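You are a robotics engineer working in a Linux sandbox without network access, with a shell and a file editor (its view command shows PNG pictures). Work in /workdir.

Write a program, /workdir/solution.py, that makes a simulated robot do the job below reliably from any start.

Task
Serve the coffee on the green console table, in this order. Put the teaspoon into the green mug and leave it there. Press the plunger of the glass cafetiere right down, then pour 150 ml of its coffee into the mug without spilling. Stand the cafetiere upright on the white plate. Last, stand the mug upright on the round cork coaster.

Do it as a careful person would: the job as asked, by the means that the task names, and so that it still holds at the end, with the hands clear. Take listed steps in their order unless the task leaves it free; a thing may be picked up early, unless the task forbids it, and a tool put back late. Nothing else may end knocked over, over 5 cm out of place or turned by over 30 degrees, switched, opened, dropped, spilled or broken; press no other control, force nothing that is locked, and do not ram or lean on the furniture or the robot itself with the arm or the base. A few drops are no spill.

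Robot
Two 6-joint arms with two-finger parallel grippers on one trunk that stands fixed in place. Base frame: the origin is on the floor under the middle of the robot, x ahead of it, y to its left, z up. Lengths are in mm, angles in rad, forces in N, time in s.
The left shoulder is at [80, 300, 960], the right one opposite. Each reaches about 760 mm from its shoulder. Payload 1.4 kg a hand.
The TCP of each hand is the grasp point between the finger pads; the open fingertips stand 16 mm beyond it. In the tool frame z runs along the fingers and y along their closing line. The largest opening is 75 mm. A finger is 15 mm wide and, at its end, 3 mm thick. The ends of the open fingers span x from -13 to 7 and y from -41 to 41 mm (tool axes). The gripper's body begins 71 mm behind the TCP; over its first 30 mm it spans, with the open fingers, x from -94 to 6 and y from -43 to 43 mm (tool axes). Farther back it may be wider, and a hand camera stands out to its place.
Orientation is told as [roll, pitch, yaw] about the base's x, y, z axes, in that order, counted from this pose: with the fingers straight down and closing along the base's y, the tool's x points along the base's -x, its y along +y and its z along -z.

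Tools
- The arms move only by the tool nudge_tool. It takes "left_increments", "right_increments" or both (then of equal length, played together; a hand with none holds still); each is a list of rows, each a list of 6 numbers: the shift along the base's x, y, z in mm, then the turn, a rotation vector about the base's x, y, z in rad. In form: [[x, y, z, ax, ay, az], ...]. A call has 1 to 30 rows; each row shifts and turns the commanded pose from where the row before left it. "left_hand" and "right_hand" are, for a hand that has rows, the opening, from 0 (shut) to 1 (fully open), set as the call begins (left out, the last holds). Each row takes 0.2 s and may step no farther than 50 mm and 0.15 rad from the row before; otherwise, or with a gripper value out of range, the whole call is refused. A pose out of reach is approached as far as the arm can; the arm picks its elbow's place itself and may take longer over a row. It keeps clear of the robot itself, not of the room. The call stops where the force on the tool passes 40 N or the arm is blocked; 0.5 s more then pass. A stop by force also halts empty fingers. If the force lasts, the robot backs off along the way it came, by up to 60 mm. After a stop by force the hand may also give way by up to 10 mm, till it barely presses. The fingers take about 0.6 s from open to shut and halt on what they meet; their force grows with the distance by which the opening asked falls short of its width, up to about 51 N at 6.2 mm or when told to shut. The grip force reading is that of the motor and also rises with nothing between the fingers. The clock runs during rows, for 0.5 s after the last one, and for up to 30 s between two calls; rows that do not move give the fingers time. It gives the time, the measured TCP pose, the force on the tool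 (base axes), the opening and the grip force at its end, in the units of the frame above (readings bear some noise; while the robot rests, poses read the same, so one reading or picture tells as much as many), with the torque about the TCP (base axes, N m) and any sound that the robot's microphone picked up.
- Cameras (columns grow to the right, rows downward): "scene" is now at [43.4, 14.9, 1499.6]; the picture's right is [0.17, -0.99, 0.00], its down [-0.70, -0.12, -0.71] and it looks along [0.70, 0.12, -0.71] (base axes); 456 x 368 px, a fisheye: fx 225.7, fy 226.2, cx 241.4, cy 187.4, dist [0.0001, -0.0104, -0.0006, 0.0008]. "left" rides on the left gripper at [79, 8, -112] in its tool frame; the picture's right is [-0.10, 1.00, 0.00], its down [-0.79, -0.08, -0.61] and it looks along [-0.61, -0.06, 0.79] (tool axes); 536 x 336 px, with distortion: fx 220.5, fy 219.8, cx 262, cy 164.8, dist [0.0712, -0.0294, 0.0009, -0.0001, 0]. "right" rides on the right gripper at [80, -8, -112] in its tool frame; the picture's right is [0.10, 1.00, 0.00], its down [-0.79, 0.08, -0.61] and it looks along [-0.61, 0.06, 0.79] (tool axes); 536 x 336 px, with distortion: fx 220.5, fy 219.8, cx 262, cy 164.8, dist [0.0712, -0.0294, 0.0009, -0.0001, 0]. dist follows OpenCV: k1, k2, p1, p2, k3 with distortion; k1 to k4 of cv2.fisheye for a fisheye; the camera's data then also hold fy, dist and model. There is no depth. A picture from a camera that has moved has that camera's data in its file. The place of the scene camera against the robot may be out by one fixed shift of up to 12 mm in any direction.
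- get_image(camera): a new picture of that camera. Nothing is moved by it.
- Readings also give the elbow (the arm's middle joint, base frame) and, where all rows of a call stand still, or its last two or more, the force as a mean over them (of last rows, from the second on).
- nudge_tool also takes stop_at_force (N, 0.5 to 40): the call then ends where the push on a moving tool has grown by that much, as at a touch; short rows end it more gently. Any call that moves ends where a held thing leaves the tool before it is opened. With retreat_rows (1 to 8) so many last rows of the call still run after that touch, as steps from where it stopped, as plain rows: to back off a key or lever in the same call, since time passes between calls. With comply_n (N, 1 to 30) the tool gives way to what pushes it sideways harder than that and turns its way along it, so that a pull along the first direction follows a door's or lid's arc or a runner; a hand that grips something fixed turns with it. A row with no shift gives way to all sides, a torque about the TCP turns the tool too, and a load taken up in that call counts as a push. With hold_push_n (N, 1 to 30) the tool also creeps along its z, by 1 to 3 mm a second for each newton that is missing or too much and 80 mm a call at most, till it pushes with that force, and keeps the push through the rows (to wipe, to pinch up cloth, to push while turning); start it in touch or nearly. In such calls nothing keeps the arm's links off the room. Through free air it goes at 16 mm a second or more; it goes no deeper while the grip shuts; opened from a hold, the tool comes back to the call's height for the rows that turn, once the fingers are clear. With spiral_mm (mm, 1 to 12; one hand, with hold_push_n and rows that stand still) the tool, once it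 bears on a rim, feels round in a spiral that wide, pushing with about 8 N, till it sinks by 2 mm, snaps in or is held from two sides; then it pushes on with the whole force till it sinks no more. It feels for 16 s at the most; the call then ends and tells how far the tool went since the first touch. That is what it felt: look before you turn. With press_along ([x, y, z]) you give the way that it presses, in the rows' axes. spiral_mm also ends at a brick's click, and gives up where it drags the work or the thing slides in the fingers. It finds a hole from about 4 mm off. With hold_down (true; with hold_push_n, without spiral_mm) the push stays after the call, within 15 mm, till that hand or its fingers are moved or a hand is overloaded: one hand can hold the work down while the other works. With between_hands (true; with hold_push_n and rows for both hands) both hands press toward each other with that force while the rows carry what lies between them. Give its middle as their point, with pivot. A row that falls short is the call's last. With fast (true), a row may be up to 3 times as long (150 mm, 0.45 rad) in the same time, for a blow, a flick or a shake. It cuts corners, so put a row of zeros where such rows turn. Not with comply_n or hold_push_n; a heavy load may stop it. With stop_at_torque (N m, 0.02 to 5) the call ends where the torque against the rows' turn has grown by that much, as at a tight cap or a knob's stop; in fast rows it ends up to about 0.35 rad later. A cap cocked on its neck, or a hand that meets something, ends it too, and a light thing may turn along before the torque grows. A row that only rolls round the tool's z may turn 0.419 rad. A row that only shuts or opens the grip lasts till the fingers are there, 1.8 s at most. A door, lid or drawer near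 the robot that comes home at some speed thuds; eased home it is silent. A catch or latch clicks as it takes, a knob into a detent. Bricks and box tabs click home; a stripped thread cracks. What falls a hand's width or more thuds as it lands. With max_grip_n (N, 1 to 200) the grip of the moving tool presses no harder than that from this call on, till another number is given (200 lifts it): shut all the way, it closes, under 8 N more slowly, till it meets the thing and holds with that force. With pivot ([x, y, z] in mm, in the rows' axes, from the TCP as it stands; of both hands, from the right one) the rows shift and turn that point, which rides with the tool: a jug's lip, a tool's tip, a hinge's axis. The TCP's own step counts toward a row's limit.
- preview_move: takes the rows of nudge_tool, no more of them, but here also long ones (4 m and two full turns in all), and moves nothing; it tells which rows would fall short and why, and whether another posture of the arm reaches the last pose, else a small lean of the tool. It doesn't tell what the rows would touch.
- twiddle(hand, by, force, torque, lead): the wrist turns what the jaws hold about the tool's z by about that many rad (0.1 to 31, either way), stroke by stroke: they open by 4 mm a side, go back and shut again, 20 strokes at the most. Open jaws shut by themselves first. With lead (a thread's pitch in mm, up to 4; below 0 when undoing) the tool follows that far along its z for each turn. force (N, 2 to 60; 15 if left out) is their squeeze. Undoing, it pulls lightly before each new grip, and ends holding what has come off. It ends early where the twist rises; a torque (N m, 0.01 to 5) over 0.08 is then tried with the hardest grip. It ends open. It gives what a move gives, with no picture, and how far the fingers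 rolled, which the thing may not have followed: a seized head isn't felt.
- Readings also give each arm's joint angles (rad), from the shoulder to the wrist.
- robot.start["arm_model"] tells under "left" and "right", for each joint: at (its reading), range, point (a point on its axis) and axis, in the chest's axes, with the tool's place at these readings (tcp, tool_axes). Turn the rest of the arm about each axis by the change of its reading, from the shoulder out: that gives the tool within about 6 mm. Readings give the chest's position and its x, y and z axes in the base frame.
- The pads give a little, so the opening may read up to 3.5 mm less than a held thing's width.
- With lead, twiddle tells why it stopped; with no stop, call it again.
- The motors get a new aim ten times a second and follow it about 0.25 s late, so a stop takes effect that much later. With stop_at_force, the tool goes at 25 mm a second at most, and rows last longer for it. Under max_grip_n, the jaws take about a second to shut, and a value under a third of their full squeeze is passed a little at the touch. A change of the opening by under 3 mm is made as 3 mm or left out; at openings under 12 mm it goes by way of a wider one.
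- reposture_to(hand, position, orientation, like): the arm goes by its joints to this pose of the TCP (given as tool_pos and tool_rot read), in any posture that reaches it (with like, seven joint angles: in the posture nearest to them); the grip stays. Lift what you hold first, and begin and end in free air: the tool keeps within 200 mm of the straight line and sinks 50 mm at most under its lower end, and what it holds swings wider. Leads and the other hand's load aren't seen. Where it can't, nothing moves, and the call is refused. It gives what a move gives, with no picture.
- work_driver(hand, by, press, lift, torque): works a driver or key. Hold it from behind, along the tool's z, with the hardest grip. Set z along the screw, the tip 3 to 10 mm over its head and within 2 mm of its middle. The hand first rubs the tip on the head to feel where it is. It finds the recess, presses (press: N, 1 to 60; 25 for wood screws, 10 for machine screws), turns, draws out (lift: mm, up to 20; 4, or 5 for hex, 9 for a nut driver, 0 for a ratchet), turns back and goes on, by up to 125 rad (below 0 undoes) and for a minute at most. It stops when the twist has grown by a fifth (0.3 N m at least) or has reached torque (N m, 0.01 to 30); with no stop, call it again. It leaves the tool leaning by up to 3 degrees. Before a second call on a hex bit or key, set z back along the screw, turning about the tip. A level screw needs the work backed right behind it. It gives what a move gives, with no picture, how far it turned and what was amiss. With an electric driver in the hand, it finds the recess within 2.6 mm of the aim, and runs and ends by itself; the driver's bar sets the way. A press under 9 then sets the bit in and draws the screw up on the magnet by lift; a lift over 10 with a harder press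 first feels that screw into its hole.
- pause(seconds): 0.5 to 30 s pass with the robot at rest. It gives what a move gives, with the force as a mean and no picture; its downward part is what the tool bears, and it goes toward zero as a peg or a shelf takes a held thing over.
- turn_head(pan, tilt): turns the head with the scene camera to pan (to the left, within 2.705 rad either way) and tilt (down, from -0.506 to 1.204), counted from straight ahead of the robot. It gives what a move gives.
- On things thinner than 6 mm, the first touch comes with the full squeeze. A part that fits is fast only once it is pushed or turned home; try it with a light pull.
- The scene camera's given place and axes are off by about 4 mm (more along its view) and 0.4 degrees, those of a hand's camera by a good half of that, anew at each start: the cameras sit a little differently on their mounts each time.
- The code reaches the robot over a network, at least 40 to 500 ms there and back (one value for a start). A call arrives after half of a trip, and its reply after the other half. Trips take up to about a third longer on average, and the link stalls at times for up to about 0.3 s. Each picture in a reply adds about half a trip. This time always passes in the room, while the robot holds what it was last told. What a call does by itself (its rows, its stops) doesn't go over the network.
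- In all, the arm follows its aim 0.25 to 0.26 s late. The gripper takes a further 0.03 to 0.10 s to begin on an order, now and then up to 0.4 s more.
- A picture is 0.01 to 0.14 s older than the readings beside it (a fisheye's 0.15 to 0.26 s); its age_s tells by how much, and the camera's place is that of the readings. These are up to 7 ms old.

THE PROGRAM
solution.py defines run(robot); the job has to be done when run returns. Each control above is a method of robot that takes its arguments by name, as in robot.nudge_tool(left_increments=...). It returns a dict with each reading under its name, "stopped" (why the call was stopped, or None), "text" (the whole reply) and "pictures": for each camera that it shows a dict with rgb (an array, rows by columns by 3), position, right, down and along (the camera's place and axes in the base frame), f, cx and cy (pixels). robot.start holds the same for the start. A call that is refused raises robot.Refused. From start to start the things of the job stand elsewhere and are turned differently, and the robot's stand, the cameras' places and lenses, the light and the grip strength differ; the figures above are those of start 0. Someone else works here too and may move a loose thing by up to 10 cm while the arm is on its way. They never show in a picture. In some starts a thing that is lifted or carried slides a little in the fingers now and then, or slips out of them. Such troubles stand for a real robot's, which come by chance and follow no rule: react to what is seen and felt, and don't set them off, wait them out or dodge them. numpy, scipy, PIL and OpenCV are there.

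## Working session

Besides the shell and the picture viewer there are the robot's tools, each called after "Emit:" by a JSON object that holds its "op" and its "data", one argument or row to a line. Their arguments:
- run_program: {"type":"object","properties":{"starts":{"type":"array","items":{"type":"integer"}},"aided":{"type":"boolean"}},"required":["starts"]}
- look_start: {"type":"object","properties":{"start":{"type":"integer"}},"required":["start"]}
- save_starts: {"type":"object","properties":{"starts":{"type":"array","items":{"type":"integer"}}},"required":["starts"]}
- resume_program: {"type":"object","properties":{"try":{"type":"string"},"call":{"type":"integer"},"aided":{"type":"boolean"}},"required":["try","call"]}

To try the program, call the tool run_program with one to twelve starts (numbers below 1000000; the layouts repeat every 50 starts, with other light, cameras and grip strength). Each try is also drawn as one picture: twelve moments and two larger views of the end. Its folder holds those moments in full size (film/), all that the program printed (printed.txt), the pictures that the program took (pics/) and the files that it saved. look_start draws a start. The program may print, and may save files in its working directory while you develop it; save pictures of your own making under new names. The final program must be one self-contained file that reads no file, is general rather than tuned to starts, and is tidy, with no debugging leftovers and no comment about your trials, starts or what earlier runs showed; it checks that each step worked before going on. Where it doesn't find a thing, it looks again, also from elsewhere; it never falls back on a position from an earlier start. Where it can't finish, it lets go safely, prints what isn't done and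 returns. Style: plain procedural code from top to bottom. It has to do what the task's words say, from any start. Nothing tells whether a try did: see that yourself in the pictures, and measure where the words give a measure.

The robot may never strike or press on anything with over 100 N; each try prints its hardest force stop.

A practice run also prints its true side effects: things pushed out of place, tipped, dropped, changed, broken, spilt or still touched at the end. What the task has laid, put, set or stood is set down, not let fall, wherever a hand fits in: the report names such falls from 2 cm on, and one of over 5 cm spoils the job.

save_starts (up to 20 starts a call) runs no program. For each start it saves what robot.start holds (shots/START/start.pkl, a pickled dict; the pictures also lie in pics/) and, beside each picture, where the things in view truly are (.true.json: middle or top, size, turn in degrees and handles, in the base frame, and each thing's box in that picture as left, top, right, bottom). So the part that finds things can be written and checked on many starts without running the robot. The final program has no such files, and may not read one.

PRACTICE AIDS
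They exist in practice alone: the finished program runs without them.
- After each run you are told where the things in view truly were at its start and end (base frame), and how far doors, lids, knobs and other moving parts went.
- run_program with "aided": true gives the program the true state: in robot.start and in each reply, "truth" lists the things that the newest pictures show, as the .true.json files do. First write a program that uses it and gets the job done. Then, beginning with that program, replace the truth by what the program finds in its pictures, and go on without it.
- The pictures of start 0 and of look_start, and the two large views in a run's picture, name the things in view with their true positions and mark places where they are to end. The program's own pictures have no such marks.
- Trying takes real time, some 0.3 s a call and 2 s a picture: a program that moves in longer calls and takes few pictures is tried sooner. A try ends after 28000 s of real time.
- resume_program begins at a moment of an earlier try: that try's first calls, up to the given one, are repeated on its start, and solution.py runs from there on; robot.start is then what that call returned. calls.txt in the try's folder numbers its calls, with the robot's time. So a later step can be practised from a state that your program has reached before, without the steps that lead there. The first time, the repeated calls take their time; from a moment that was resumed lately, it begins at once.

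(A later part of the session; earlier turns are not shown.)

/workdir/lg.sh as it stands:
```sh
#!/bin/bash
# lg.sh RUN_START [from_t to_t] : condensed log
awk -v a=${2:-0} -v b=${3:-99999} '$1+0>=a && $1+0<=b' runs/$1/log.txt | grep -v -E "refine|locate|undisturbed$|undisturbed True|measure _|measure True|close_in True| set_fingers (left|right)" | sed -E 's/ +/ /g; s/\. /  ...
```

```bash
cd /workdir && cat src/p4.py src/x5.py
```

```text
# ---------------------------------------------------------------- looking

CAMERAS = ("scene", "left", "right")
PLATE_FLOOR = 6.0


def take(s, camera):
    return make_view(s, camera, s.robot.get_image(camera=camera)["pictures"][camera])


def floor_at(s, spot):
    """The height of what a thing would stand on at a spot."""
    return TABLE + sum(top for name, radius, top in (("plate", 35, PLATE_FLOOR), ("coaster", 40, 6.0))
                       if name in s.known and length(spot[:2] - s.x[SLOT[name]][:2]) < radius)


def frame_at(s, spot, lift=0.0):
    return np.r_[spot[:2], floor_at(s, spot) + lift], spin(UP * spot[2])


def thing_pose(s, name):
    return place(s, name), spin(UP * yaw(s, name))


def locate(s, views, name):
    """Search the whole table for a thing. A coaster that shows nowhere clearly may be under the mug, where it was."""
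    s.known.discard(name)
    covered = name == "coaster" and "mug" in s.known and length((place(s, "mug") - place(s, name))[:2]) < 60
    spot = search(s, views, name, (540, 0), (220, 540))
    evidence = scores(s, views, name, outline(s, name), spot[None])[0]
    if support(s, views, name, spot) > ENOUGH_SUPPORT[name] and evidence > ENOUGH_EVIDENCE[name]:
        s.x[SLOT[name]], s.base[name] = spot, floor_at(s, spot) if name in BODY else TABLE
        forget(s, name)
    elif not covered:
        return
    s.known.add(name)


def has_gone(s, views, name, share):
    """Whether these views show a thing's place, but only this share of the contrast that it had there before."""
    found = np.hstack([contrasts(s, view, name, outline(s, name), s.x[None, SLOT[name]]) for view in views])[0]
    before = np.hstack([s.seen[view.name, name] for view in views])
    shown = np.isfinite(found + before)
    enough = before[shown].sum() > max(3.0, 0.3 * np.nansum(s.seen["scene", name]))
    return enough and found[shown].sum() < share * before[shown].sum()


def find_clutter(s, view):
    """The x of the table's front edge, and tall cylinders for whatever else stands where its bare wood ends at the back."""
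    camera, xs, ys = camera_pose(view, s.x), np.arange(280, 921, 5.0), np.arange(-680, 680, 5.0)
    points = np.stack(np.broadcast_arrays(xs, ys[:, None], TABLE), -1)
    wood = sample(view, WOOD, project(view, camera, points))
    table, other = wood > 0.5, wood < 0.5
    for x, y, radius, top, _ in (part for name in s.known for part in cylinders(name, s.x[SLOT[name]], s.knob)):
        local, eye = points - [x, y, 0], camera[0] - [x, y, 0]
        table |= length(local[..., :2]) < radius + 10
        other &= ~table & ~behind_cylinder(local, eye, radius + 10, top + 10)
    front, (right, left) = np.argmax(table.mean(0) > 0.4), np.flatnonzero(table.sum(1) > 30)[[0, -1]]
    other = grey_opening(other, (7, 7))
    other[:, :front + 8] = other[:right + 4] = other[left - 3:] = False
    foot = np.where(other.any(1), xs[np.argmax(other, 1)], xs[-1])
    foot = grey_opening(foot, 101).reshape(-1, 8).min(1)        # it goes on where the things hide it
    if len(s.clutter):
        foot = np.minimum(foot, s.clutter[:, 0] - 35)
    return xs[front], np.array([(x + 35, y, 35, TABLE + 240, 0) for x, y in zip(foot, ys[4::8])])


def at_rest(s, hand):
    return length(true_pose(s, hand)[0] - rest_pose(hand)[0]) < 40


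def rest(s, hand):
    if not at_rest(s, hand):
        travel(s, hand, rest_pose(hand), gap=0)


def survey(s):
    """With both hands out of the way, find the things that have been handled, have gone or are not known yet."""
    wanted = [name for name in THINGS if name != "spoon" or s.lean is None]
    for pan in (0.0, 0.25, -0.25):
        for hand in SIDE:
            if pan > 0:
                travel(s, hand, peering_pose(hand))
            else:
                rest(s, hand)
        if pan != s.pan:
            s.reading, s.pan = s.robot.turn_head(pan=pan, tilt=0.8), pan
        s.views = views = [take(s, camera) for camera in CAMERAS]
        s.known -= {name for name in s.known if name in s.handled or (pan == 0 and has_gone(s, views, name, 0.7))}
        s.handled, lost = set(), [name for name in wanted if name not in s.known]
        for name in lost:
            if name in ("mug", "plate", "coaster"):     # plain to see, so they can first set the cameras right
                locate(s, views[:1], name)
        cov = s.cov
        for view in views:
            refine(s, view, sorted(s.known))
        s.cov = cov                                     # the same pictures are used again, and count once
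        for name in lost:
            if name in ("mug", "pot", "spoon") or name not in s.known:
                locate(s, views, name)
        for view in views + s.first_views:
            refine(s, view, sorted(s.known))
        s.first_views = []
        for view, name in product(views, s.known):
            s.seen[view.name, name] = contrasts(s, view, name, outline(s, name), s.x[None, SLOT[name]])[0]
        if s.known.issuperset(wanted):
            s.front, s.clutter = find_clutter(s, views[0])
            break
    for hand in SIDE:
        rest(s, hand)
    return s.known.issuperset(THINGS[:4])


def undisturbed(s):
    """Whether the cameras that have not moved since the survey still show the things where they were."""
    views = [take(s, camera) for camera in CAMERAS if camera == "scene" or at_rest(s, camera)]
    for name in sorted(s.known):
        found_again = length(place(s, name) - s.missed.get(name, 0)) < 10       # so it was only hidden, as it may be now
        if has_gone(s, views, name, 0.4) and not found_again:
            s.missed[name] = place(s, name)
            return False
    return True


def has_moved(s, name):
    """Whether a thing clearly shows better somewhere near its place than there; if so, that becomes its place."""
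    views, old = [take(s, camera) for camera in CAMERAS], s.x[SLOT[name]].copy()
    new = search(s, views, name, old, (115, 115))
    before, now = scores(s, views, name, outline(s, name), np.array([old, new]))
    if length((new - old)[:2]) < 15 or now < before + 3 or support(s, views, name, new) < ENOUGH_SUPPORT[name]:
        return False
    s.x[SLOT[name]] = new
    forget(s, name)
    return True


def measure(s, view, name):
    """Set the estimate by a close picture of a thing. False if that does not show it where it was."""
    before = s.x, s.cov
    for joints, strictness in ((0.4 * DEG, 1.0), (1.8 * DEG, 1.4)):
        doubt(s, view.name, [joints] * 6)
        doubt(s, name, [2.5, 2.5, 3 * DEG])
        refine(s, view, sorted(s.known))
        if support(s, [view], name, s.x[SLOT[name]]) > strictness * ENOUGH_SUPPORT[name]:
            return True
        s.x, s.cov = before
    s.handled.add(name)
    return False


def bare_table(s, middle, radius):
    """Whether the last survey showed bare wood round a place, as far as the things let it be seen."""
    camera = camera_pose(s.views[0], s.x)
    points = np.r_[middle[:2], TABLE] + np.vstack([r * radius * toward(np.arange(12) * np.pi / 6) for r in (0.5, 1.0)])
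    wood = sample(s.views[0], WOOD, project(s.views[0], camera, points))
    return np.mean(np.nan_to_num(wood) + hidden_by_others(s, None, points, camera[0]) > 0.5) > 0.85


def ease(hand, poses, solids, gap, room=15.0, load=(0.0, UP), other=None):
    """1 if the arm takes all these poses with joint range and room to spare, falling to 0 where either runs out."""
    joints = [joints_for(hand, pose) for pose in poses]
    spare = min(joint_margin(q) for q in joints) / 0.2
    if spare > 0 and load[0]:
        spare = min(spare, 0.5 + min(joint_margin(q + sag(hand, q, *load)) for q in joints) / 0.1)
    if spare <= 0:
        return spare
    other = RESTING_ARM[other_hand(hand)] if other is None else other
    return min(1.0, spare, min(clearance(hand, q, solids, other, gap) for q in joints) / room)


def close_in(s, hand, name, grip, standoffs, gap):
    """Come up to a grip (in the thing's frame), measuring the thing from each standoff (a shift of that grip)."""
    for i, shift in enumerate(standoffs):
        pose = compose(thing_pose(s, name), shifted(grip, shift))
        stopped = slide(s, hand, pose, 15) if i else travel(s, hand, pose, gap)
        if stopped or not undisturbed(s) or not measure(s, take(s, hand), name):
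            return False
    return True


def let_go(s, hand, gap, retreat):
    """Open the fingers and draw the hand back by a shift in the tool's axes."""
    arm = s.arm[hand]
    s.handled |= {s.held} - {None}
    s.held, arm.balls = None, NO_BALLS
    follow(s, hand, [arm.goal if pose_error(s, hand) < 25 else true_pose(s, hand)], [0.0])
    set_fingers(s, hand, gap)
    slide(s, hand, shifted(arm.goal, arm.goal[1] @ retreat), 15)


# ---------------------------------------------------------------- looking into the mug

MUG_FLOOR, MUG_BORE = 8.0, 38.8


def peeping_pose(s, best_sight, other=None):
    """A pose in which the left hand, rolled on its side, has its camera look into the mug along about this bearing."""
    mug, solids, view, best = place(s, "mug"), obstacles(s), s.views[1], (-np.inf, None)
    rim = mug + circle(50, 100, GREEN, 12)[:, :3]
    for sight, out, pitch, rise in product(np.arange(-70, 21, 10) * DEG, (125, 145, 170), np.arange(18, 43, 6) * DEG, (1.6, 1.3)):
        axes = aim(sight - 31 * DEG, pitch, -np.pi / 2)
        pose = mug - out * toward(sight) + (65 + rise * out) * UP - axes @ s.mount["left"][0], axes
        merit = 2 * min(pitch, 0.6) + rise - abs(sight - best_sight) - out / 100
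        if merit + 3 > best[0] and np.isfinite(sample(view, LIGHT, project(view, compose(pose, view.mount), rim))).all():
            spare = ease("left", [pose], solids, 0, 30, other=other)
            if spare > 0.2 and merit + 3 * spare > best[0]:
                best = (merit + 3 * spare, pose)
    return best[1]


def mug_in_view(s, view):
    """The mug's origin as its rim shows in a close picture; None if that does not show."""
    shift, strength = find_part(s, view, "mug", rim_outline(48), thing_pose(s, "mug"), 4.0)
    return place(s, "mug") + shift if strength > 0.27 else None


def light_in_mug(s, view, mug, points):
    """The brightness at points in or over the mug (from its origin); NaN where its wall hides them."""
    camera = camera_pose(view, s.x)
    eye = camera[0] - mug
    at_rim = points + (eye - points) * np.maximum(100 - points[..., 2:], 0) / (eye[2] - points[..., 2:])
    shows = (points[..., 2] > 100) | (length(at_rim[..., :2]) < 38)
    return np.where(shows, sample(view, LIGHT, project(view, camera, mug + points)), np.nan)


def spoon_lean(s, view, mug):
    """The bearing at which the spoon's stem covers the green rim; None if no pale streak crosses the mug's opening."""
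    camera, leans = camera_pose(view, s.x), np.arange(-180, 180, 3) * DEG

    def on_rings(shade, radii, shift=0.0):
        return sample(view, shade, project(view, camera, mug + 100 * UP + radii[:, None, None] * toward(leans) + shift))

    radii, steps = np.arange(2, 34, 1.5), 3 * toward(np.arange(4) * np.pi / 4)[:, None, None]
    streak = np.nan_to_num(2 * on_rings(LIGHT, radii) - on_rings(LIGHT, radii, steps) - on_rings(LIGHT, radii, -steps)).max(0)
    if np.sort(streak.ravel())[-30:].mean() < 0.42:
        return None
    green, by_rim = on_rings(GREEN, np.arange(40.0, 43.0)).mean(0), np.minimum(streak[-3:].mean(0), 0.4)
    by_rim = np.max([np.roll(by_rim, k) * (1 - abs(k) / 12) for k in range(-7, 8)], 0)
    return leans[np.argmax(np.nan_to_num(np.nanmedian(green) - green) * by_rim)]


def coffee_in_mug(s, view, mug):
    """The ml in the mug, by the height at which its far inner wall turns from dark to pale."""
    heights = np.arange(MUG_FLOOR - 4, 85, 0.5)
    spokes = toward(bearing(mug - camera_pose(view, s.x)[0]) + np.linspace(-45, 45, 31) * DEG)
    light = np.ma.masked_invalid(light_in_mug(s, view, mug, MUG_BORE * spokes + heights[:, None, None] * UP))
    rises, shade = light[12:] - light[:-12], np.ma.median(light, 1).filled(0)
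    rise = np.ma.median(rises, 1).filled(0) * (rises.count(1) > 10)
    darkness = shade[-1] - shade[:-12]
    peak = np.argmax(rise * (darkness > 0.6))
    if rise[peak] * darkness[peak] < 0.19:
        return 0.0
    near = np.maximum(rise - 0.7 * rise[peak], 0) * (np.abs(np.arange(len(rise)) - peak) < 10)
    return np.pi * MUG_BORE ** 2 * (near @ heights[6:-6] / near.sum() - MUG_FLOOR) / 1000


def peep(s, sight, other=None):
    """Look into the mug and note how full it is and how the spoon leans. Whether the mug shows."""
    pose = peeping_pose(s, sight, other)
    if pose is None or travel(s, "left", pose, 0):
        return False
    view = take(s, "left")
    mug = mug_in_view(s, view) if measure(s, view, "mug") else None
    if mug is None:
        return False
    lean, s.poured = spoon_lean(s, view, mug), coffee_in_mug(s, view, mug)
    if lean is not None:
        s.lean = lean - yaw(s, "mug")
    return True


# ---------------------------------------------------------------- the spoon

SPOON_GAP, DIP_DEPTH = 26.0, 112.0
SPOON_TIP = np.array([22.0, 0.0, 9.0])


def spoon_grip(flip, slant, cant, at_end):
    """A pinch on the stem, or on its very end; unflipped, the bowl is on the side of the hand's camera."""
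    axes = spin(EX * cant) @ spin(EY * slant) @ spin(EX * np.pi) @ spin(UP * np.pi * flip)
    along = -101 if at_end else min(-86 + (abs(cant) + 0.4 * abs(slant)) / DEG, -64)        # the stem arches up to the bowl
    pinch = along * EX + 5 * abs(np.sin(slant)) * UP
    return pinch - axes @ [1, 0, 16], axes


def spoon_standoff(grip):
    return 30 * grip[1][:, 0] - 35 * grip[1][:, 2] + 15 * UP


def pinch_ease(hand, frame, grip, solids):
    poses = [compose(frame, shifted(grip, shift)) for shift in (0 * UP, 25 * UP, spoon_standoff(grip))]
    return ease(hand, poses, solids, SPOON_GAP)


def spoon_grips(slants, cants, at_end=False):
    """(cost, hand, grip) for pinches with these slants and cants in degrees; the plain one is the safest."""
    return [((slant / 40) ** 2 + (cant / 16) ** 2, hand, spoon_grip(flip, slant * DEG, cant * DEG, at_end))
            for hand, flip, slant, cant in product(SIDE, (0, 1), slants, cants)]


def spoon_picks(s):
    """The (cost, hand, grip) that can take the spoon, the handiest first."""
    solids, frame, found = obstacles(s, ["spoon"]), thing_pose(s, "spoon"), []
    for cost, hand, grip in spoon_grips(range(-40, 41, 10), range(-18, 19, 6)):
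        spare = pinch_ease(hand, frame, grip, solids)
        if spare > 0.15:
            found.append((cost + 1 - spare, hand, grip))
    return by_cost(found)


def spoon_dip(s, hand, grip):
    """(cost, pose): the tool pose that stands the spoon in the mug, leaning away from the robot or to its left."""
    mug, balls, best = place(s, "mug"), hand_balls(SPOON_GAP), (np.inf, None)
    solids, rim = obstacles(s, ["mug", "spoon"]), np.array(cylinders("mug", s.x[SLOT["mug"]]))
    for lean, tilt, twirl in product(range(-60, 121, 15), (18, 11), range(0, 360, 15)):
        axes = spin(UP * lean * DEG) @ spin(EY * (90 + tilt) * DEG) @ spin(EX * twirl * DEG)
        tcp, tool = compose((mug - 10 * toward(lean * DEG) + 12 * UP - axes @ SPOON_TIP, axes), grip)
        cost = ((lean - 15) / 70) ** 2 + (18 - tilt) / 14
        if cost > best[0] or joint_margin(joints_for(hand, (tcp, tool))) < 0:
            continue
        lift = max(0, 3 - room_around(np.c_[tcp + balls[:, :3] @ tool.T, balls[:, 3]], rim))
        pose, cost = (tcp + lift * UP, tool), cost + (lift / 8) ** 2
        if lift < 14 and cost < best[0]:
            spare = ease(hand, [pose, shifted(pose, DIP_DEPTH * UP)], solids, SPOON_GAP)
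            if spare > 0.15 and cost + 2 * (1 - spare) < best[0]:
                best = (cost + 2 * (1 - spare), pose)
    return best


def best_pick(s, picks):
    """(cost, hand, grip) of the pick after which the spoon goes into the mug most easily."""
    best = (np.inf, None, None)
    for cost, hand, grip in picks:
        if cost < best[0]:
            best = by_cost([best, (cost + spoon_dip(s, hand, grip)[0], hand, grip)])[0]
    return best


def best_relay(s, picks):
    """(cost, hand, grip, frame): by which of these picks and where to lay the spoon, so that it is easy to take for the mug."""
    solids, now, spots = obstacles(s, ["spoon"]), s.x[SLOT["spoon"]], []
    dips = by_cost((cost + spoon_dip(s, hand, grip)[0], hand, grip) for cost, hand, grip in spoon_grips((-20, 0, 20), [0]))
    for x, y, angle in product(range(390, 661, 30), range(-300, 401, 35), np.arange(-180, 180, 20) * DEG):
        frame = (np.array([x, y, TABLE]), spin(UP * angle))
        along, outlook = frame[0] + np.outer([10, -30, -70, -110], frame[1][:, 0]), 9.0      # where no grip will do
        if room_around(np.c_[along, [30] * 4], solids) > 0:
            for cost, hand, grip in dips:
                spare = pinch_ease(hand, frame, grip, solids) if cost < outlook else 0
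                outlook = min(outlook, cost + 2 * (1 - spare)) if spare > 0.3 else outlook
            spots.append((length(frame[0][:2] - now[:2]) / 300 + abs(wrap(angle - now[2])) / 5 + outlook, frame, along))
    best = (np.inf, None, None, None)
    for cost, frame, along in by_cost(spots):
        if picks and cost + picks[0][0] < best[0] and all(bare_table(s, point - 20 * EX, 40) for point in along):
            for own, hand, grip in picks[:60]:
                if cost + own < best[0] and pinch_ease(hand, frame, grip, solids) > 0.3:
                    best = (cost + own, hand, grip, frame)
    return best


def holds_spoon(s, hand):
    if finger_gap(s, hand) > 0.5:
        return True
    let_go(s, hand, SPOON_GAP, -40 * UP)
    return False


def pinch_spoon(s, hand, grip):
    """Pinch the stem with the fingertips on the table. Whether they have it."""
    if not close_in(s, hand, "spoon", grip, [spoon_standoff(grip)], SPOON_GAP):
        return False
    pose = compose(thing_pose(s, "spoon"), grip)
    slide(s, hand, shifted(pose, 16 * UP), 15)
    settle(s, hand)
    slide(s, hand, shifted(pose, -10 * UP), 5)
    set_fingers(s, hand, 0)
    s.known.discard("spoon")
    along = np.outer([-110, -50, -25, 0], EX) + 7 * UP
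    s.held, s.arm[hand].balls = "spoon", np.c_[(along - grip[0]) @ grip[1], [8, 10, 10, 22]]
    return holds_spoon(s, hand)


def pick_spoon(s, hand, grip):
    """Pinch the stem and lift it a little. Whether the hand has it."""
    if not pinch_spoon(s, hand, grip):
        return False
    slide(s, hand, shifted(compose(thing_pose(s, "spoon"), grip), 25 * UP), 10)
    return holds_spoon(s, hand)


def draw_spoon(s):
    """Draw a spoon that lies too far off nearer along the table, by the end of its stem. False if no hand can."""
    solids, frame, plans = obstacles(s, ["spoon"]), thing_pose(s, "spoon"), []
    shifts = [-far * frame[1][:, 0] for far in range(0, 141, 20)]
    shifts = list(takewhile(lambda shift: shift[0] <= 0 and bare_table(s, frame[0] + shift - 150 * frame[1][:, 0], 20), shifts))
    for cost, hand, grip in spoon_grips(range(-50, 51, 10), range(-12, 13, 6), True):
        eases = list(takewhile(lambda spare: spare > 0.15, (pinch_ease(hand, shifted(frame, shift), grip, solids) for shift in shifts)))
        if len(eases) > 1:
            plans.append((cost + 1 - min(eases) - 0.2 * len(eases), (hand, grip, shifts[len(eases) - 1])))
    if not plans:
        return False
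    hand, grip, shift = cheapest(plans)[1]
    if pinch_spoon(s, hand, grip):
        pose = compose(thing_pose(s, "spoon"), grip)
        follow(s, hand, [shifted(pose, -2 * UP)] + line(pose, shifted(pose, shift), 10))
        let_go(s, hand, SPOON_GAP, -50 * UP)
    return True


def lay_spoon(s, hand, grip, frame):
    """Lay the spoon that the hand holds down in a frame or, if the way there is barred, back where it lay."""
    for pose in (compose(frame, grip), compose(thing_pose(s, "spoon"), grip)):
        stopped = travel(s, hand, shifted(pose, 30 * UP))
        if not holds_spoon(s, hand):
            return
        if not stopped:
            slide(s, hand, shifted(pose, -3 * UP), 8)
            break
    let_go(s, hand, SPOON_GAP, -50 * UP)


def dip_spoon(s, hand, grip):
    """Stand the spoon that the hand holds in the mug; if the hand cannot get there, lay the spoon down again."""
    for _ in range(3):
        pose = spoon_dip(s, hand, grip)[1]
        if pose is None:
            break
        stopped = travel(s, hand, shifted(pose, DIP_DEPTH * UP))
        if not holds_spoon(s, hand):
            return
        if not (has_moved(s, "mug") or stopped):
            slide(s, hand, pose, 12)
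            settle(s, hand, 4)
            let_go(s, hand, SPOON_GAP, 15 * pose[1][2] - 70 * UP)
            return
    lay_spoon(s, hand, grip, best_relay(s, [(0.0, hand, grip)])[3] or thing_pose(s, "spoon"))


def spoon_into_mug(s):
    """One attempt at standing the spoon in the mug, or at laying it or moving the mug so that the next attempt can."""
    if "spoon" in s.known:
        picks = spoon_picks(s)
        if not (picks and picks[0][0] < 1.2 + s.detours) and draw_spoon(s):
            return False
        cost, hand, grip = best_pick(s, picks)
        relay = best_relay(s, picks) if cost > 3.5 else (np.inf,)
        if relay[0] + 1.0 + s.detours < min(cost, 10.0):
            if pick_spoon(s, *relay[1:3]):
                s.detours += 1
                lay_spoon(s, *relay[1:])
            return False
        if cost > 5.0 + 3 * s.detours:
            s.detours, stem = s.detours + 1, place(s, "spoon") - 70 * toward(yaw(s, "spoon"))
            move_mug(s, best_mug_move(s, [(stem[0] - back, stem[1], 70, TABLE + 100, 0) for back in (0, 70)]))
            return False
        if not pick_spoon(s, hand, grip):
            return False
        dip_spoon(s, hand, grip)
        rest(s, "right")
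    return any(peep(s, sight) and s.lean is not None for sight in (-20 * DEG, -60 * DEG))

TRACE = 'sits_firmly carry'
RUN, SNAP, VIEW, K, GRIP, ROWS = open('/workdir/resume.txt').read().split()
def dev_run(robot):
    s = restore(robot, RUN + '/snap_%s.pkl' % SNAP)
    V = pickle.load(open('/workdir/runs/%s/views.pkl' % RUN, 'rb'))[0][int(VIEW)]
    s.reading, s.x, s.cov, s.known, s.knob, s.base = V[2:8]
    s.held, s.lean, s.arm, s.poured = V[8]['held'], V[8]['lean'], V[8]['arm'], 152.
    s.arm['left'].view = None; s.arm['right'].view = make_view(s, 'right', V[1])
    real, done = globals()['follow'], []
    def weak(s, hand, poses, weights=None, **o):
        done.append(1)
        if len(done) == int(K) + 1:
            real(s, hand, [s.arm[hand].goal] * int(ROWS), max_grip_n=float(GRIP))
            return real(s, hand, [s.arm[hand].goal] * 4 + poses, max_grip_n=200)
        return real(s, hand, poses, weights, **o)
    globals()['follow'] = weak
    stand_on(s, 'right', 'plate', lambda: plate_spot(s))
    for a, n in [(pot_onto_plate, 4)]:
        if not achieve(s, a, n): print('failed', a); break
```

```bash
cd /workdir && ls runs/041_start137 runs/041_start137/film runs/041_start137/pics | head -80; W=190 ./lg.sh runs/041_start137 | head -120; cat resume.txt
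```

```text
runs/041_start137:
calls.txt
film
film.png
log.txt
moves.pkl
pics
printed.txt
snap_1.pkl
snap_2.pkl
solution.py
views.pkl

runs/041_start137/film:
00_301s.png
01_315s.png
02_321s.png
03_321s.png
04_337s.png
05_350s.png
06_362s.png
07_367s.png
08_378s.png
09_378s.png
10_390s.png
11_390s.png

runs/041_start137/pics:
214_right.json
214_right.png
216_right.json
216_right.png
218_right.json
218_right.png
221_right.json
221_right.png
223_right.json
223_right.png
225_right.json
225_right.png
227_right.json
227_right.png
229_right.json
229_right.png
231_right.json
231_right.png
233_scene.json
233_scene.png
234_left.json
234_left.png
235_right.json
235_right.png
237_right.json
237_right.png
239_right.json
239_right.png
241_scene.json
241_scene.png
242_left.json
242_left.png
243_right.json
243_right.png
250_scene.json
250_scene.png
251_left.json
251_left.png
252_right.json
252_right.png
256_scene.json
256_scene.png
257_left.json
257_left.png
258_right.json
258_right.png
262_scene.json
262_scene.png
263_left.json
263_left.png
264_right.json
264_right.png
038_start137 6 82 2 3 3awk: fatal: cannot open file `runs/runs/041_start137/log.txt' for reading: No such file or directory
```

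```bash
cd /workdir && W=190 ./lg.sh 041_start137 | head -120; cat src/dev.py; cat ov2.py lv.py
```

```text
 301.3 stand_on right plate _
 301.3 carry right [476.4 -263.8 -0.7] 42.00
 302.3  r 1 <[508 -172 1026] h30 p18 r2> err [2.2 -1.9 0.5] [0.1 0 -0.3] lag 66 F [4.1,1.1,-4.9] gap 11.5 51.9 w7.7 
 302.3 sits_firmly right
 302.3 pic 0 right
 302.3 LIKE 0.91 [2 0]
 302.3 -> sits_firmly True
 303.6  r 3 <[523 -197 1026] h38 p18 r2> err [-0.3 -2.1 -1.2] [0.2 0.7 -0.4] lag 53 F [-5.9,1.3,-7.6] gap 11.5 51.8 w7.7 
 303.6 sits_firmly right
 303.6 pic 1 right
 303.6 LIKE 0.86 [0 0]
 303.6 -> sits_firmly True
 305.0  r 3 <[523 -197 1026] h38 p18 r2> err [-0.7 -0 -2.3] [0.3 0.4 0.4] lag 49 F [0.0,1.1,-4.9] gap 20.9 17.0 w7.7 
 307.0  r 7 <[537 -220 1026] h46 p18 r2> err [-6.1 4.1 -4] [1.8 2.6 0.3] lag 46 F [-6.4,3.7,-9.8] gap 11.5 52.0 w7.7 
 307.0 sits_firmly right
 307.0 pic 2 right
 307.0 LIKE 0.35 [-4 14]
 307.0 -> sits_firmly False
 307.0 carry right [476.4 -263.8 -0.7] 42.00
 308.0  r 1 <[528 -214 1059] h47 p18 r2> err [-4.1 -1.8 -18.3] [0.6 4.3 -1] lag 68 F [0.5,1.3,-13.5] gap 11.5 52.2 w7.7 
 308.0 sits_firmly right
 308.0 pic 3 right
 308.0 LIKE 0.80 [11 14]
 308.0 -> sits_firmly True
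 309.5  r 4 <[537 -241 1059] h49 p18 r2> err [-3 -3.5 -9.2] [0.5 2.6 -1.2] lag 48 F [-6.2,2.6,-9.4] gap 11.5 52.0 w7.7 
 309.5 sits_firmly right
 309.5 pic 4 right
 309.5 LIKE 0.94 [-6 -5]
 309.5 -> sits_firmly True
 311.1  r 4 <[546 -270 1059] h51 p18 r2> err [-3.5 -4 -7.8] [0.3 2.4 -1.4] lag 44 F [-3.2,3.1,-11.2] gap 11.5 51.9 w7.7 
 311.1 sits_firmly right
 311.1 pic 5 right
 311.1 LIKE 0.97 [1 8]
 311.1 -> sits_firmly True
 312.6  r 4 <[553 -301 1059] h51 p18 r2> err [-5.1 -0.6 -2] [1.2 2.8 -0.7] lag 37 F [-8.0,5.8,-10.7] gap 11.3 52.1 w7.7 
 312.6 sits_firmly right
 312.6 pic 6 right
 312.6 LIKE 0.97 [-6 5]
 312.6 -> sits_firmly True
 313.8  r 2 <[556 -316 1059] h51 p18 r2> err [-6.7 0.2 -2.5] [1.7 3 -0.8] lag 37 F [-10.0,5.6,-10.8] gap 11.0 51.6 w7.7 
 313.8 sits_firmly right
 313.8 pic 7 right
 313.8 LIKE 0.97 [0 8]
 313.8 -> sits_firmly True
 314.8  r 1 <[556 -316 1059] h51 p18 r2> err [-2.2 0.6 -0.4] [0.9 1 -0.1] lag 38 F [-6.7,3.2,-8.9] gap 11.0 51.9 w7.1 
 314.8 -> carry True
 314.8 -> carry True
 314.8 has_moved plate
 314.8 pic 8 scene
 314.8 pic 9 left
 314.8 pic 10 right
 314.8 -> has_moved True
 314.8 carry right [471.4 -278.8 -0.7] 42.00
 316.2  r 1 <[544 -313 1059] h50 p18 r2> err [1.5 -0.8 0.9] [0.6 -0.1 0] lag 36 F [7.1,-2.9,-4.0] gap 11.0 52.0 w7.1 
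 316.2 sits_firmly right
 316.2 pic 11 right
 316.2 LIKE 0.97 [2 -12]
 316.2 -> sits_firmly True
 319.8  r 14 <[551 -331 1059] h51 p18 r2> err [-4.4 -0.2 -1.2] [1.3 1.6 -0.1] lag 36 F [-5.2,3.7,-8.4] gap 11.0 52.1 w7.1 
 319.8 sits_firmly right
 319.8 pic 12 right
 319.8 LIKE 0.98 [-5 2]
 319.8 -> sits_firmly True
 320.7  r 1 <[551 -331 1059] h51 p18 r2> err [-0.6 -0 0.6] [0.3 0.3 0] lag 35 F [-5.4,2.4,-9.2] gap 11.0 51.9 w6.9 
 320.7 -> carry True
 320.7 has_moved plate
 320.7 pic 13 scene
 320.7 pic 14 left
 320.7 pic 15 right
 320.7 -> has_moved False
 320.7 set_down right [471.4 -278.8 -0.7]
 324.3  r 12 <[551 -331 1023] h50 p18 r0> err [5.7 3.4 34.5] [-0.1 -6.8 2.4] lag 30 F [2.1,-1.7,6.9] gap 11.0 52.1 w0.0 
 324.3 release right
 324.3 let_go right 41.00 [10.3 -0 -96.5]
 325.2  r 1 <[557 -328 1058] h51 p14 r-6> err [-1.3 0.5 2.8] [0.2 -1.1 0.6] lag 8 F [4.7,-3.2,2.0] gap 11.0 52.2 w0.0 
 327.0 -> set_fingers 40.90
 329.0  r 7 <[497 -403 1071] h51 p14 r-6> err [2.8 -5.2 4.6] [0.4 -0 0.3] lag 4 F [-3.0,6.4,-2.2] gap 40.9 0.0 w0.0 
 329.0 travel left <[310 410 1100] h-25 p38 r0> gap=0
 333.1  l 17 <[310 410 1100] h-25 p38 r-0> err [-0.3 -0.7 -0.7] [-0.2 0.3 0] lag 3 F [2.1,2.3,4.1] gap 0.0 35.5 w0.0 
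 333.1 travel right <[310 -410 1100] h25 p38 r-0> gap=0
 336.8  r 15 <[310 -410 1100] h25 p38 r0> err [-2.6 -1.4 -0.7] [3.2 1.3 -1.3] lag 3 F [1.0,-1.2,1.0] gap 0.0 30.4 w0.0 
 336.8 pic 16 scene
 336.8 pic 17 left
 336.8 pic 18 right
 336.8 travel left <[320 270 1170] h-12 p40 r0>
 345.2  l 13 <[320 270 1170] h-12 p40 r-0> err [0.1 1 2.3] [0.2 -0.6 0.2] lag 4 F [-0.9,2.0,-4.8] gap 0.0 35.7 w0.0 
 345.2 travel right <[320 -270 1170] h12 p40 r-0>
 348.7  r 14 <[320 -270 1170] h12 p40 r0> err [-3.1 -1.2 0.3] [3.2 0.2 -1.2] lag 7 F [-1.7,-2.6,-2.7] gap 0.0 29.7 w0.0 
 349.9 pic 19 scene
 349.9 pic 20 left
 349.9 pic 21 right
 349.9 travel left <[310 410 1100] h-25 p38 r0> gap=0
 357.2  l 13 <[310 410 1100] h-25 p38 r-0> err [0.1 0.8 -2.1] [0.1 0.1 0.2] lag 3 F [0.5,-1.3,1.6] gap 0.0 35.4 w0.0 
 357.2 travel right <[310 -410 1100] h25 p38 r-0> gap=0
 360.6  r 13 <[310 -410 1100] h25 p38 r0> err [-3.1 -0.3 -3.5] [3.4 1.2 -1] lag 2 F [0.7,2.8,-0.2] gap 0.0 29.9 w0.0 
 362.0 pic 22 scene
 362.0 pic 23 left
 362.0 pic 24 right
 362.0 AT coaster [599.4 355.5 2.3] mug [426.4 136.7 116.6] plate [486.1 -282.7 2] knob 209.0 lean -111 ml 152
 362.0 SNAP 1 calls 50
 366.6 pic 25 scene
 366.6 pic 26 left
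 366.6 pic 27 right
 366.6 travel left <[320 270 1170] h-12 p40 r0>
 373.0  l 13 <[320 270 1170] h-12 p40 r-0> err [-0.3 1.2 1.7] [0.1 -0.3 0.1] lag 5 F [0.6,1.3,-2.1] gap 0.0 35.6 w0.0 
 373.0 travel right <[320 -270 1170] h12 p40 r-0>
 376.5  r 14 <[320 -270 1170] h12 p40 r0> err [-3.8 -1 1.1] [3.2 0.2 -1.3] lag 7 F [0.3,-0.9,-1.2] gap 0.0 30.2 w0.0 
 377.8 pic 28 scene
 377.8 pic 29 left
 377.8 pic 30 right
 377.8 travel left <[310 410 1100] h-25 p38 r0> gap=0
 384.6  l 13 <[310 410 1100] h-25 p38 r-0> err [0 1.2 -1.6] [-0 -0.2 0.1] lag 4 F [0.9,-0.7,1.5] gap 0.0 35.6 w0.0 
 384.6 travel right <[310 -410 1100] h25 p38 r-0> gap=0
 388.1  r 13 <[310 -410 1100] h25 p38 r0> err [-3.1 -0.6 -3.2] [3.1 1.3 -1.3] lag 3 F [-0.2,2.2,-0.5] gap 0.0 30.4 w0.0 
 389.5 pic 31 scene
 389.5 pic 32 left
 389.5 pic 33 right
 389.5 AT coaster [599.7 355.1 2.3] mug [426 136.3 116.7] plate [486.6 -283.2 2] knob 209.0 lean -111 ml 152
 389.5 SNAP 2 calls 66
 389.5 AT coaster [599.7 355.1 2.3] mug [426 136.3 116.7] plate [486.6 -283.2 2] knob 209.0 lean -111 ml 152


# ================================================================ DEV ONLY
import pickle, time, traceback
np.set_printoptions(precision=1, suppress=True, linewidth=200)
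_LOG = open('log.txt', 'w')
_S = [None]
_N = [0]; _moves = []
def log(*a):
    s = _S[0]
    print('%6.1f' % (s.reading['time'] if s else 0), *a, file=_LOG, flush=True)
def _fmt(v):
    if isinstance(v, (bool, np.bool_, str, type(None))): return str(v)
    if isinstance(v, (float, np.floating)): return '%.2f' % v
    if isinstance(v, np.ndarray) and v.size <= 6: return str(v.round(2))
    if isinstance(v, tuple) and len(v) == 2 and isinstance(v[1], np.ndarray) and v[1].shape == (3, 3):
        z, x = v[1][:, 2], v[1][:, 0]
        h, p = np.arctan2(z[1], z[0]), -np.arcsin(z[2]); m = aim(h, p).T @ v[1]
        return '<%s h%.0f p%.0f r%.0f>' % (v[0].round(0), h / DEG, p / DEG, np.arctan2(m[1, 0], m[0, 0]) / DEG)
    if isinstance(v, tuple) and len(v) <= 4: return '(' + ','.join(_fmt(k) for k in v) + ')'
    if isinstance(v, int): return str(v)
    return '_'
_depth = [0]
def _trace(name):
    if name not in globals(): return
    f = globals()[name]
    def g(s, *a, **k):
        _S[0] = s
        log('  ' * _depth[0] + name, *map(_fmt, a), *('%s=%s' % (i, _fmt(j)) for i, j in k.items()))
        _depth[0] += 1
        try: r = f(s, *a, **k)
        finally: _depth[0] -= 1
        if r is not None: log('  ' * _depth[0] + '->', name, _fmt(r))
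        return r
    globals()[name] = g
_follow, _refine, _take, _support = follow, refine, take, support
def follow(s, hand, poses, weights=None, **o):
    _S[0] = s
    r = _follow(s, hand, poses, weights, **o)
    t = true_pose(s, hand); R = s.reading; A = s.arm[hand]; q = joints_for(hand, poses[-1])
    _moves.append((hand, len(poses), q, true_joints(s, hand), A.way.copy(), A.trim.copy(), sag(hand, q, A.weight, A.centre), A.weight, s.held, R[hand + '_finger_gap'], R['time']))
    log('  ' * _depth[0] + '.', hand[0], len(poses), _fmt(poses[-1]), 'err', t[0] - poses[-1][0], turn_between(poses[-1][1], t[1]) / DEG,
        'lag %.0f' % length(read_pose(R, hand)[0] - s.arm[hand].command[0]), 'F', R[hand + '_force'], 'gap', R[hand + '_finger_gap'], R[hand + '_gripper_force'],
        'w%.1f' % s.arm[hand].weight, r or '', R.get('sound') or '')
    return r
_views = []
def take(s, camera):
    v = _take(s, camera); _N[0] += 1; v.n = _N[0]
    _views.append((camera, v.picture, {k: u for k, u in s.reading.items() if k != 'pictures'}, s.x.copy(), s.cov.copy(), set(s.known), s.knob, dict(s.base), dict(held=s.held, clutter=s.clutter, lean=s.lean, arm={h: SimpleNamespace(**{k: u for k, u in vars(s.arm[h]).items() if k != 'view'}) for h in SIDE}, goals={h: s.arm[h].goal for h in SIDE})))
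    log('  ' * _depth[0] + 'pic', len(_views) - 1, camera)
    return v
def refine(s, view, names):
    x0 = s.x.copy(); _refine(s, view, names); d = s.x - x0
    log('  ' * _depth[0] + 'refine', view.name, ' '.join('%s %s/%.2f' % (n[:3], (d[SLOT[n]] / [1, 1, DEG]), _support(s, [view], n, s.x[SLOT[n]])) for n in names),
        s.x[SLOT[view.name]] / DEG if view.name != 'scene' else '')
def where(s):
    log('AT', ' '.join('%s %s' % (n, s.x[SLOT[n]] / [1, 1, DEG]) for n in sorted(s.known)), 'knob', s.knob, 'lean', s.lean and round(s.lean / DEG), 'ml %.0f' % s.poured)
def snap(s, tag):
    where(s)
    d = {k: v for k, v in vars(s).items() if k != 'robot'}
    pickle.dump(d, open('snap_%s.pkl' % tag, 'wb')); log('SNAP', tag, 'calls', s.robot.n)
class _Count:
    def __init__(self, r): self.r, self.n, self.start, self.Refused = r, 0, r.start, r.Refused
    def __getattr__(self, k):
        def f(**a):
            self.n += 1; return getattr(self.r, k)(**a)
        return f
def restore(robot, path):
    s = SimpleNamespace(robot=robot, **pickle.load(open('/workdir/runs/' + path, 'rb'))); _S[0] = s; return s
for _n in '''undisturbed measure close_in travel set_fingers pinch_spoon draw_spoon lay_spoon dip_spoon spoon_into_mug locate let_go press_plunger take_knob push_home knob_height twist_pot move_mug set_down mug_onto_coaster place_mug has_moved lift_mug peep pour_on take_pot fill_mug stand_on release pour_coffee pot_onto_plate'''.split() + TRACE.split(): _trace(_n)
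_survey, _K = survey, [0]
def survey(s):
    r = _survey(s); _K[0] += 1; snap(s, str(_K[0])); return r
_ml, _part, _lean = coffee_in_mug, find_part, spoon_lean
def coffee_in_mug(s, v, m):
    r = _ml(s, v, m); log('  ' * _depth[0] + 'ML %.0f' % r, 'tilt %.1f' % (np.arccos(held_frame(s, 'right')[1][2, 2]) / DEG) if s.held else ''); return r
def find_part(s, v, n, *a):
    r = _part(s, v, n, *a); log('  ' * _depth[0] + 'part', n, r[0], '%.2f' % r[1]); return r
def spoon_lean(s, v, m):
    r = _lean(s, v, m); log('  ' * _depth[0] + 'LEAN', r and round(r / DEG)); return r
_run = run
def run(robot):
    robot = _Count(robot)
    try: dev_run(robot)
    except Exception:
        log(traceback.format_exc()); print(traceback.format_exc()[-400:])
    finally:
        if _S[0]: where(_S[0]); pickle.dump((_views, _S[0].mount), open('views.pkl', 'wb')); pickle.dump(_moves, open('moves.pkl', 'wb'))
_mt = cv2.matchTemplate
def _match(a, b, m):
    r = _mt(a, b, m); log('  ' * _depth[0] + 'LIKE %.2f' % r.max(), np.array(np.unravel_index(np.argmax(r), r.shape)) - 14); return r
cv2.matchTemplate = _match
# ov2.py RUN scale cols idx.. : draw the held thing as believed
exec(open('/workdir/vw.py').read().split("if __name__")[0])
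def drawheld(s,v,fr,sc,col=(0,255,255),im=None):
    if im is None: im=draw(s,v,[],sc)
    sh,px,n=expected_edges(s,v,{s.held:outline(s,s.held)},lambda st:(camera_pose(v,s.x),[fr]),np.zeros(1))[:3]
    for a in px: cv2.circle(im,tuple(np.clip((a+.5)*sc-.5,-9,2999).round().astype(int)),1,col,-1)
    return im
if __name__=='__main__':
    run,sc,cols=sys.argv[1],float(sys.argv[2]),int(sys.argv[3]);ims=[]
    for a in sys.argv[4:]:
        r=run
        if '/' in a: r,a=a.split('/')
        s,v=logged(r,int(a));im=drawheld(s,v,held_frame(s,'right' if s.held=='pot' else 'left'),sc);cv2.putText(im,r[-7:]+' '+a,(4,16),0,.5,(0,255,255),1);ims.append(im)
    sheet(ims,cols)
# lv.py: all program sources + logged views
import pickle,time,sys,glob,re,functools
for f in('p1','p2','p3','p4','p5','p6'): exec(open(f'/workdir/src/{f}.py').read())
np.set_printoptions(precision=2,suppress=True,linewidth=170)
@functools.lru_cache(2)
def _V(run): return pickle.load(open(f'/workdir/runs/{run}/views.pkl','rb'))
def logged(run,i):
    V,mount=_V(run);cam,pic,rd,x,cov,known,knob,base=V[i][:8]
    s=SimpleNamespace(reading=rd,x=x.copy(),cov=cov.copy(),known=set(known),knob=knob,base=dict(base),mount=mount,held=None,lean=None,handled=set(),poured=0.,clutter=np.zeros((0,5)))
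    if len(V[i])>8: vars(s).update(pickle.loads(pickle.dumps(V[i][8])))
    return s,make_view(s,cam,pic)
def sheet(ims,cols):
    H=max(i.shape[0] for i in ims);W=max(i.shape[1] for i in ims)
    ims=[np.pad(i,((0,H-i.shape[0]),(0,W-i.shape[1]),(0,0))) for i in ims]
    while len(ims)%cols: ims.append(ims[0]*0)
    cv2.imwrite('/workdir/v/a.png',np.vstack([np.hstack(ims[i:i+cols]) for i in range(0,len(ims),cols)]))
```

View /workdir/runs/041_start137/film.png

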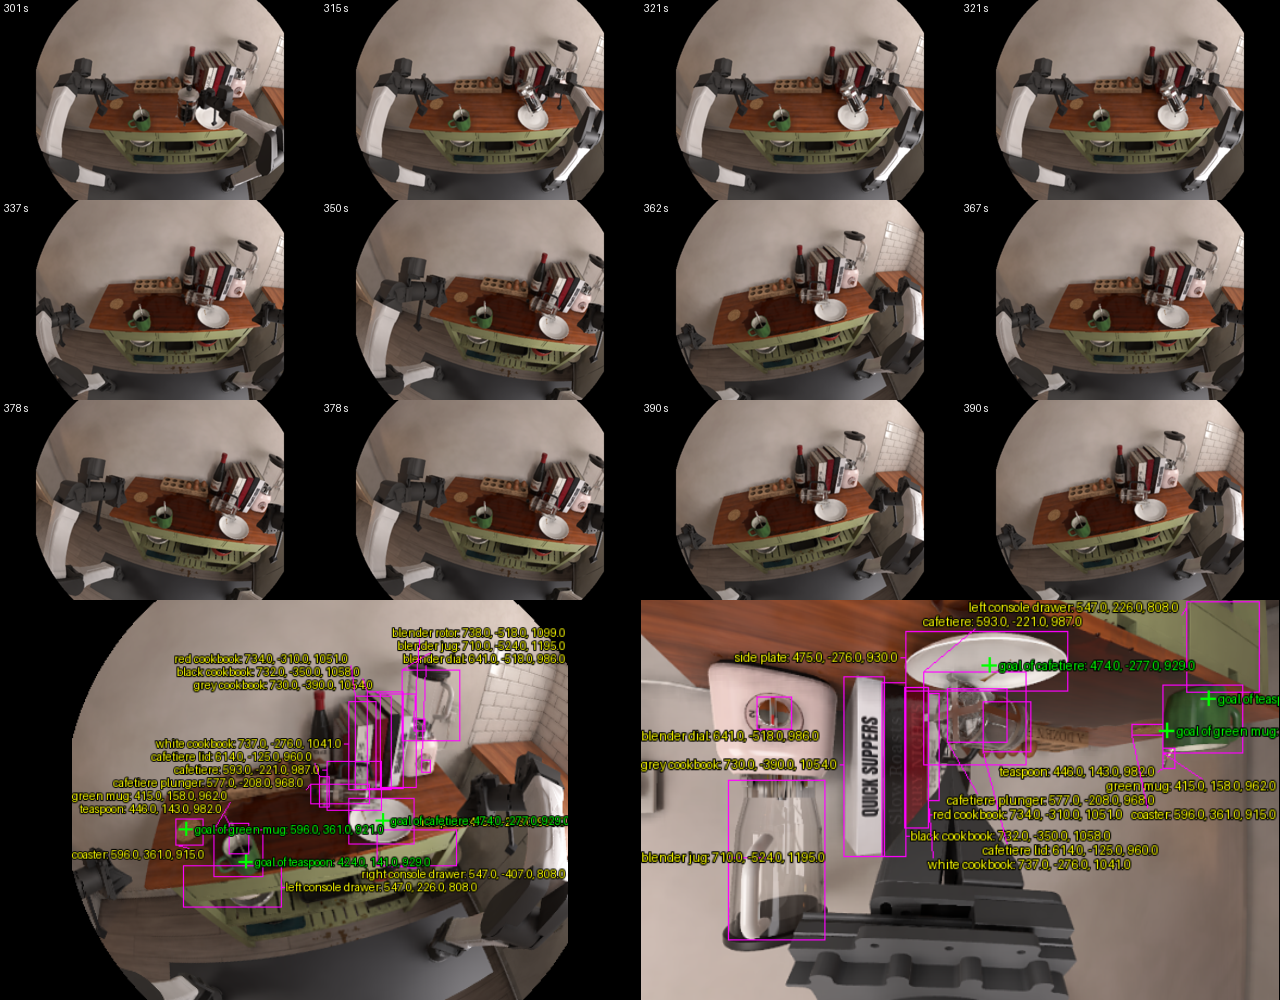

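```bash
cd /workdir && export OMP_NUM_THREADS=1 && python ov2.py 041_start137 1 3 1 2 3 5 7 12 13 14 15
```

```text
(no output)
```

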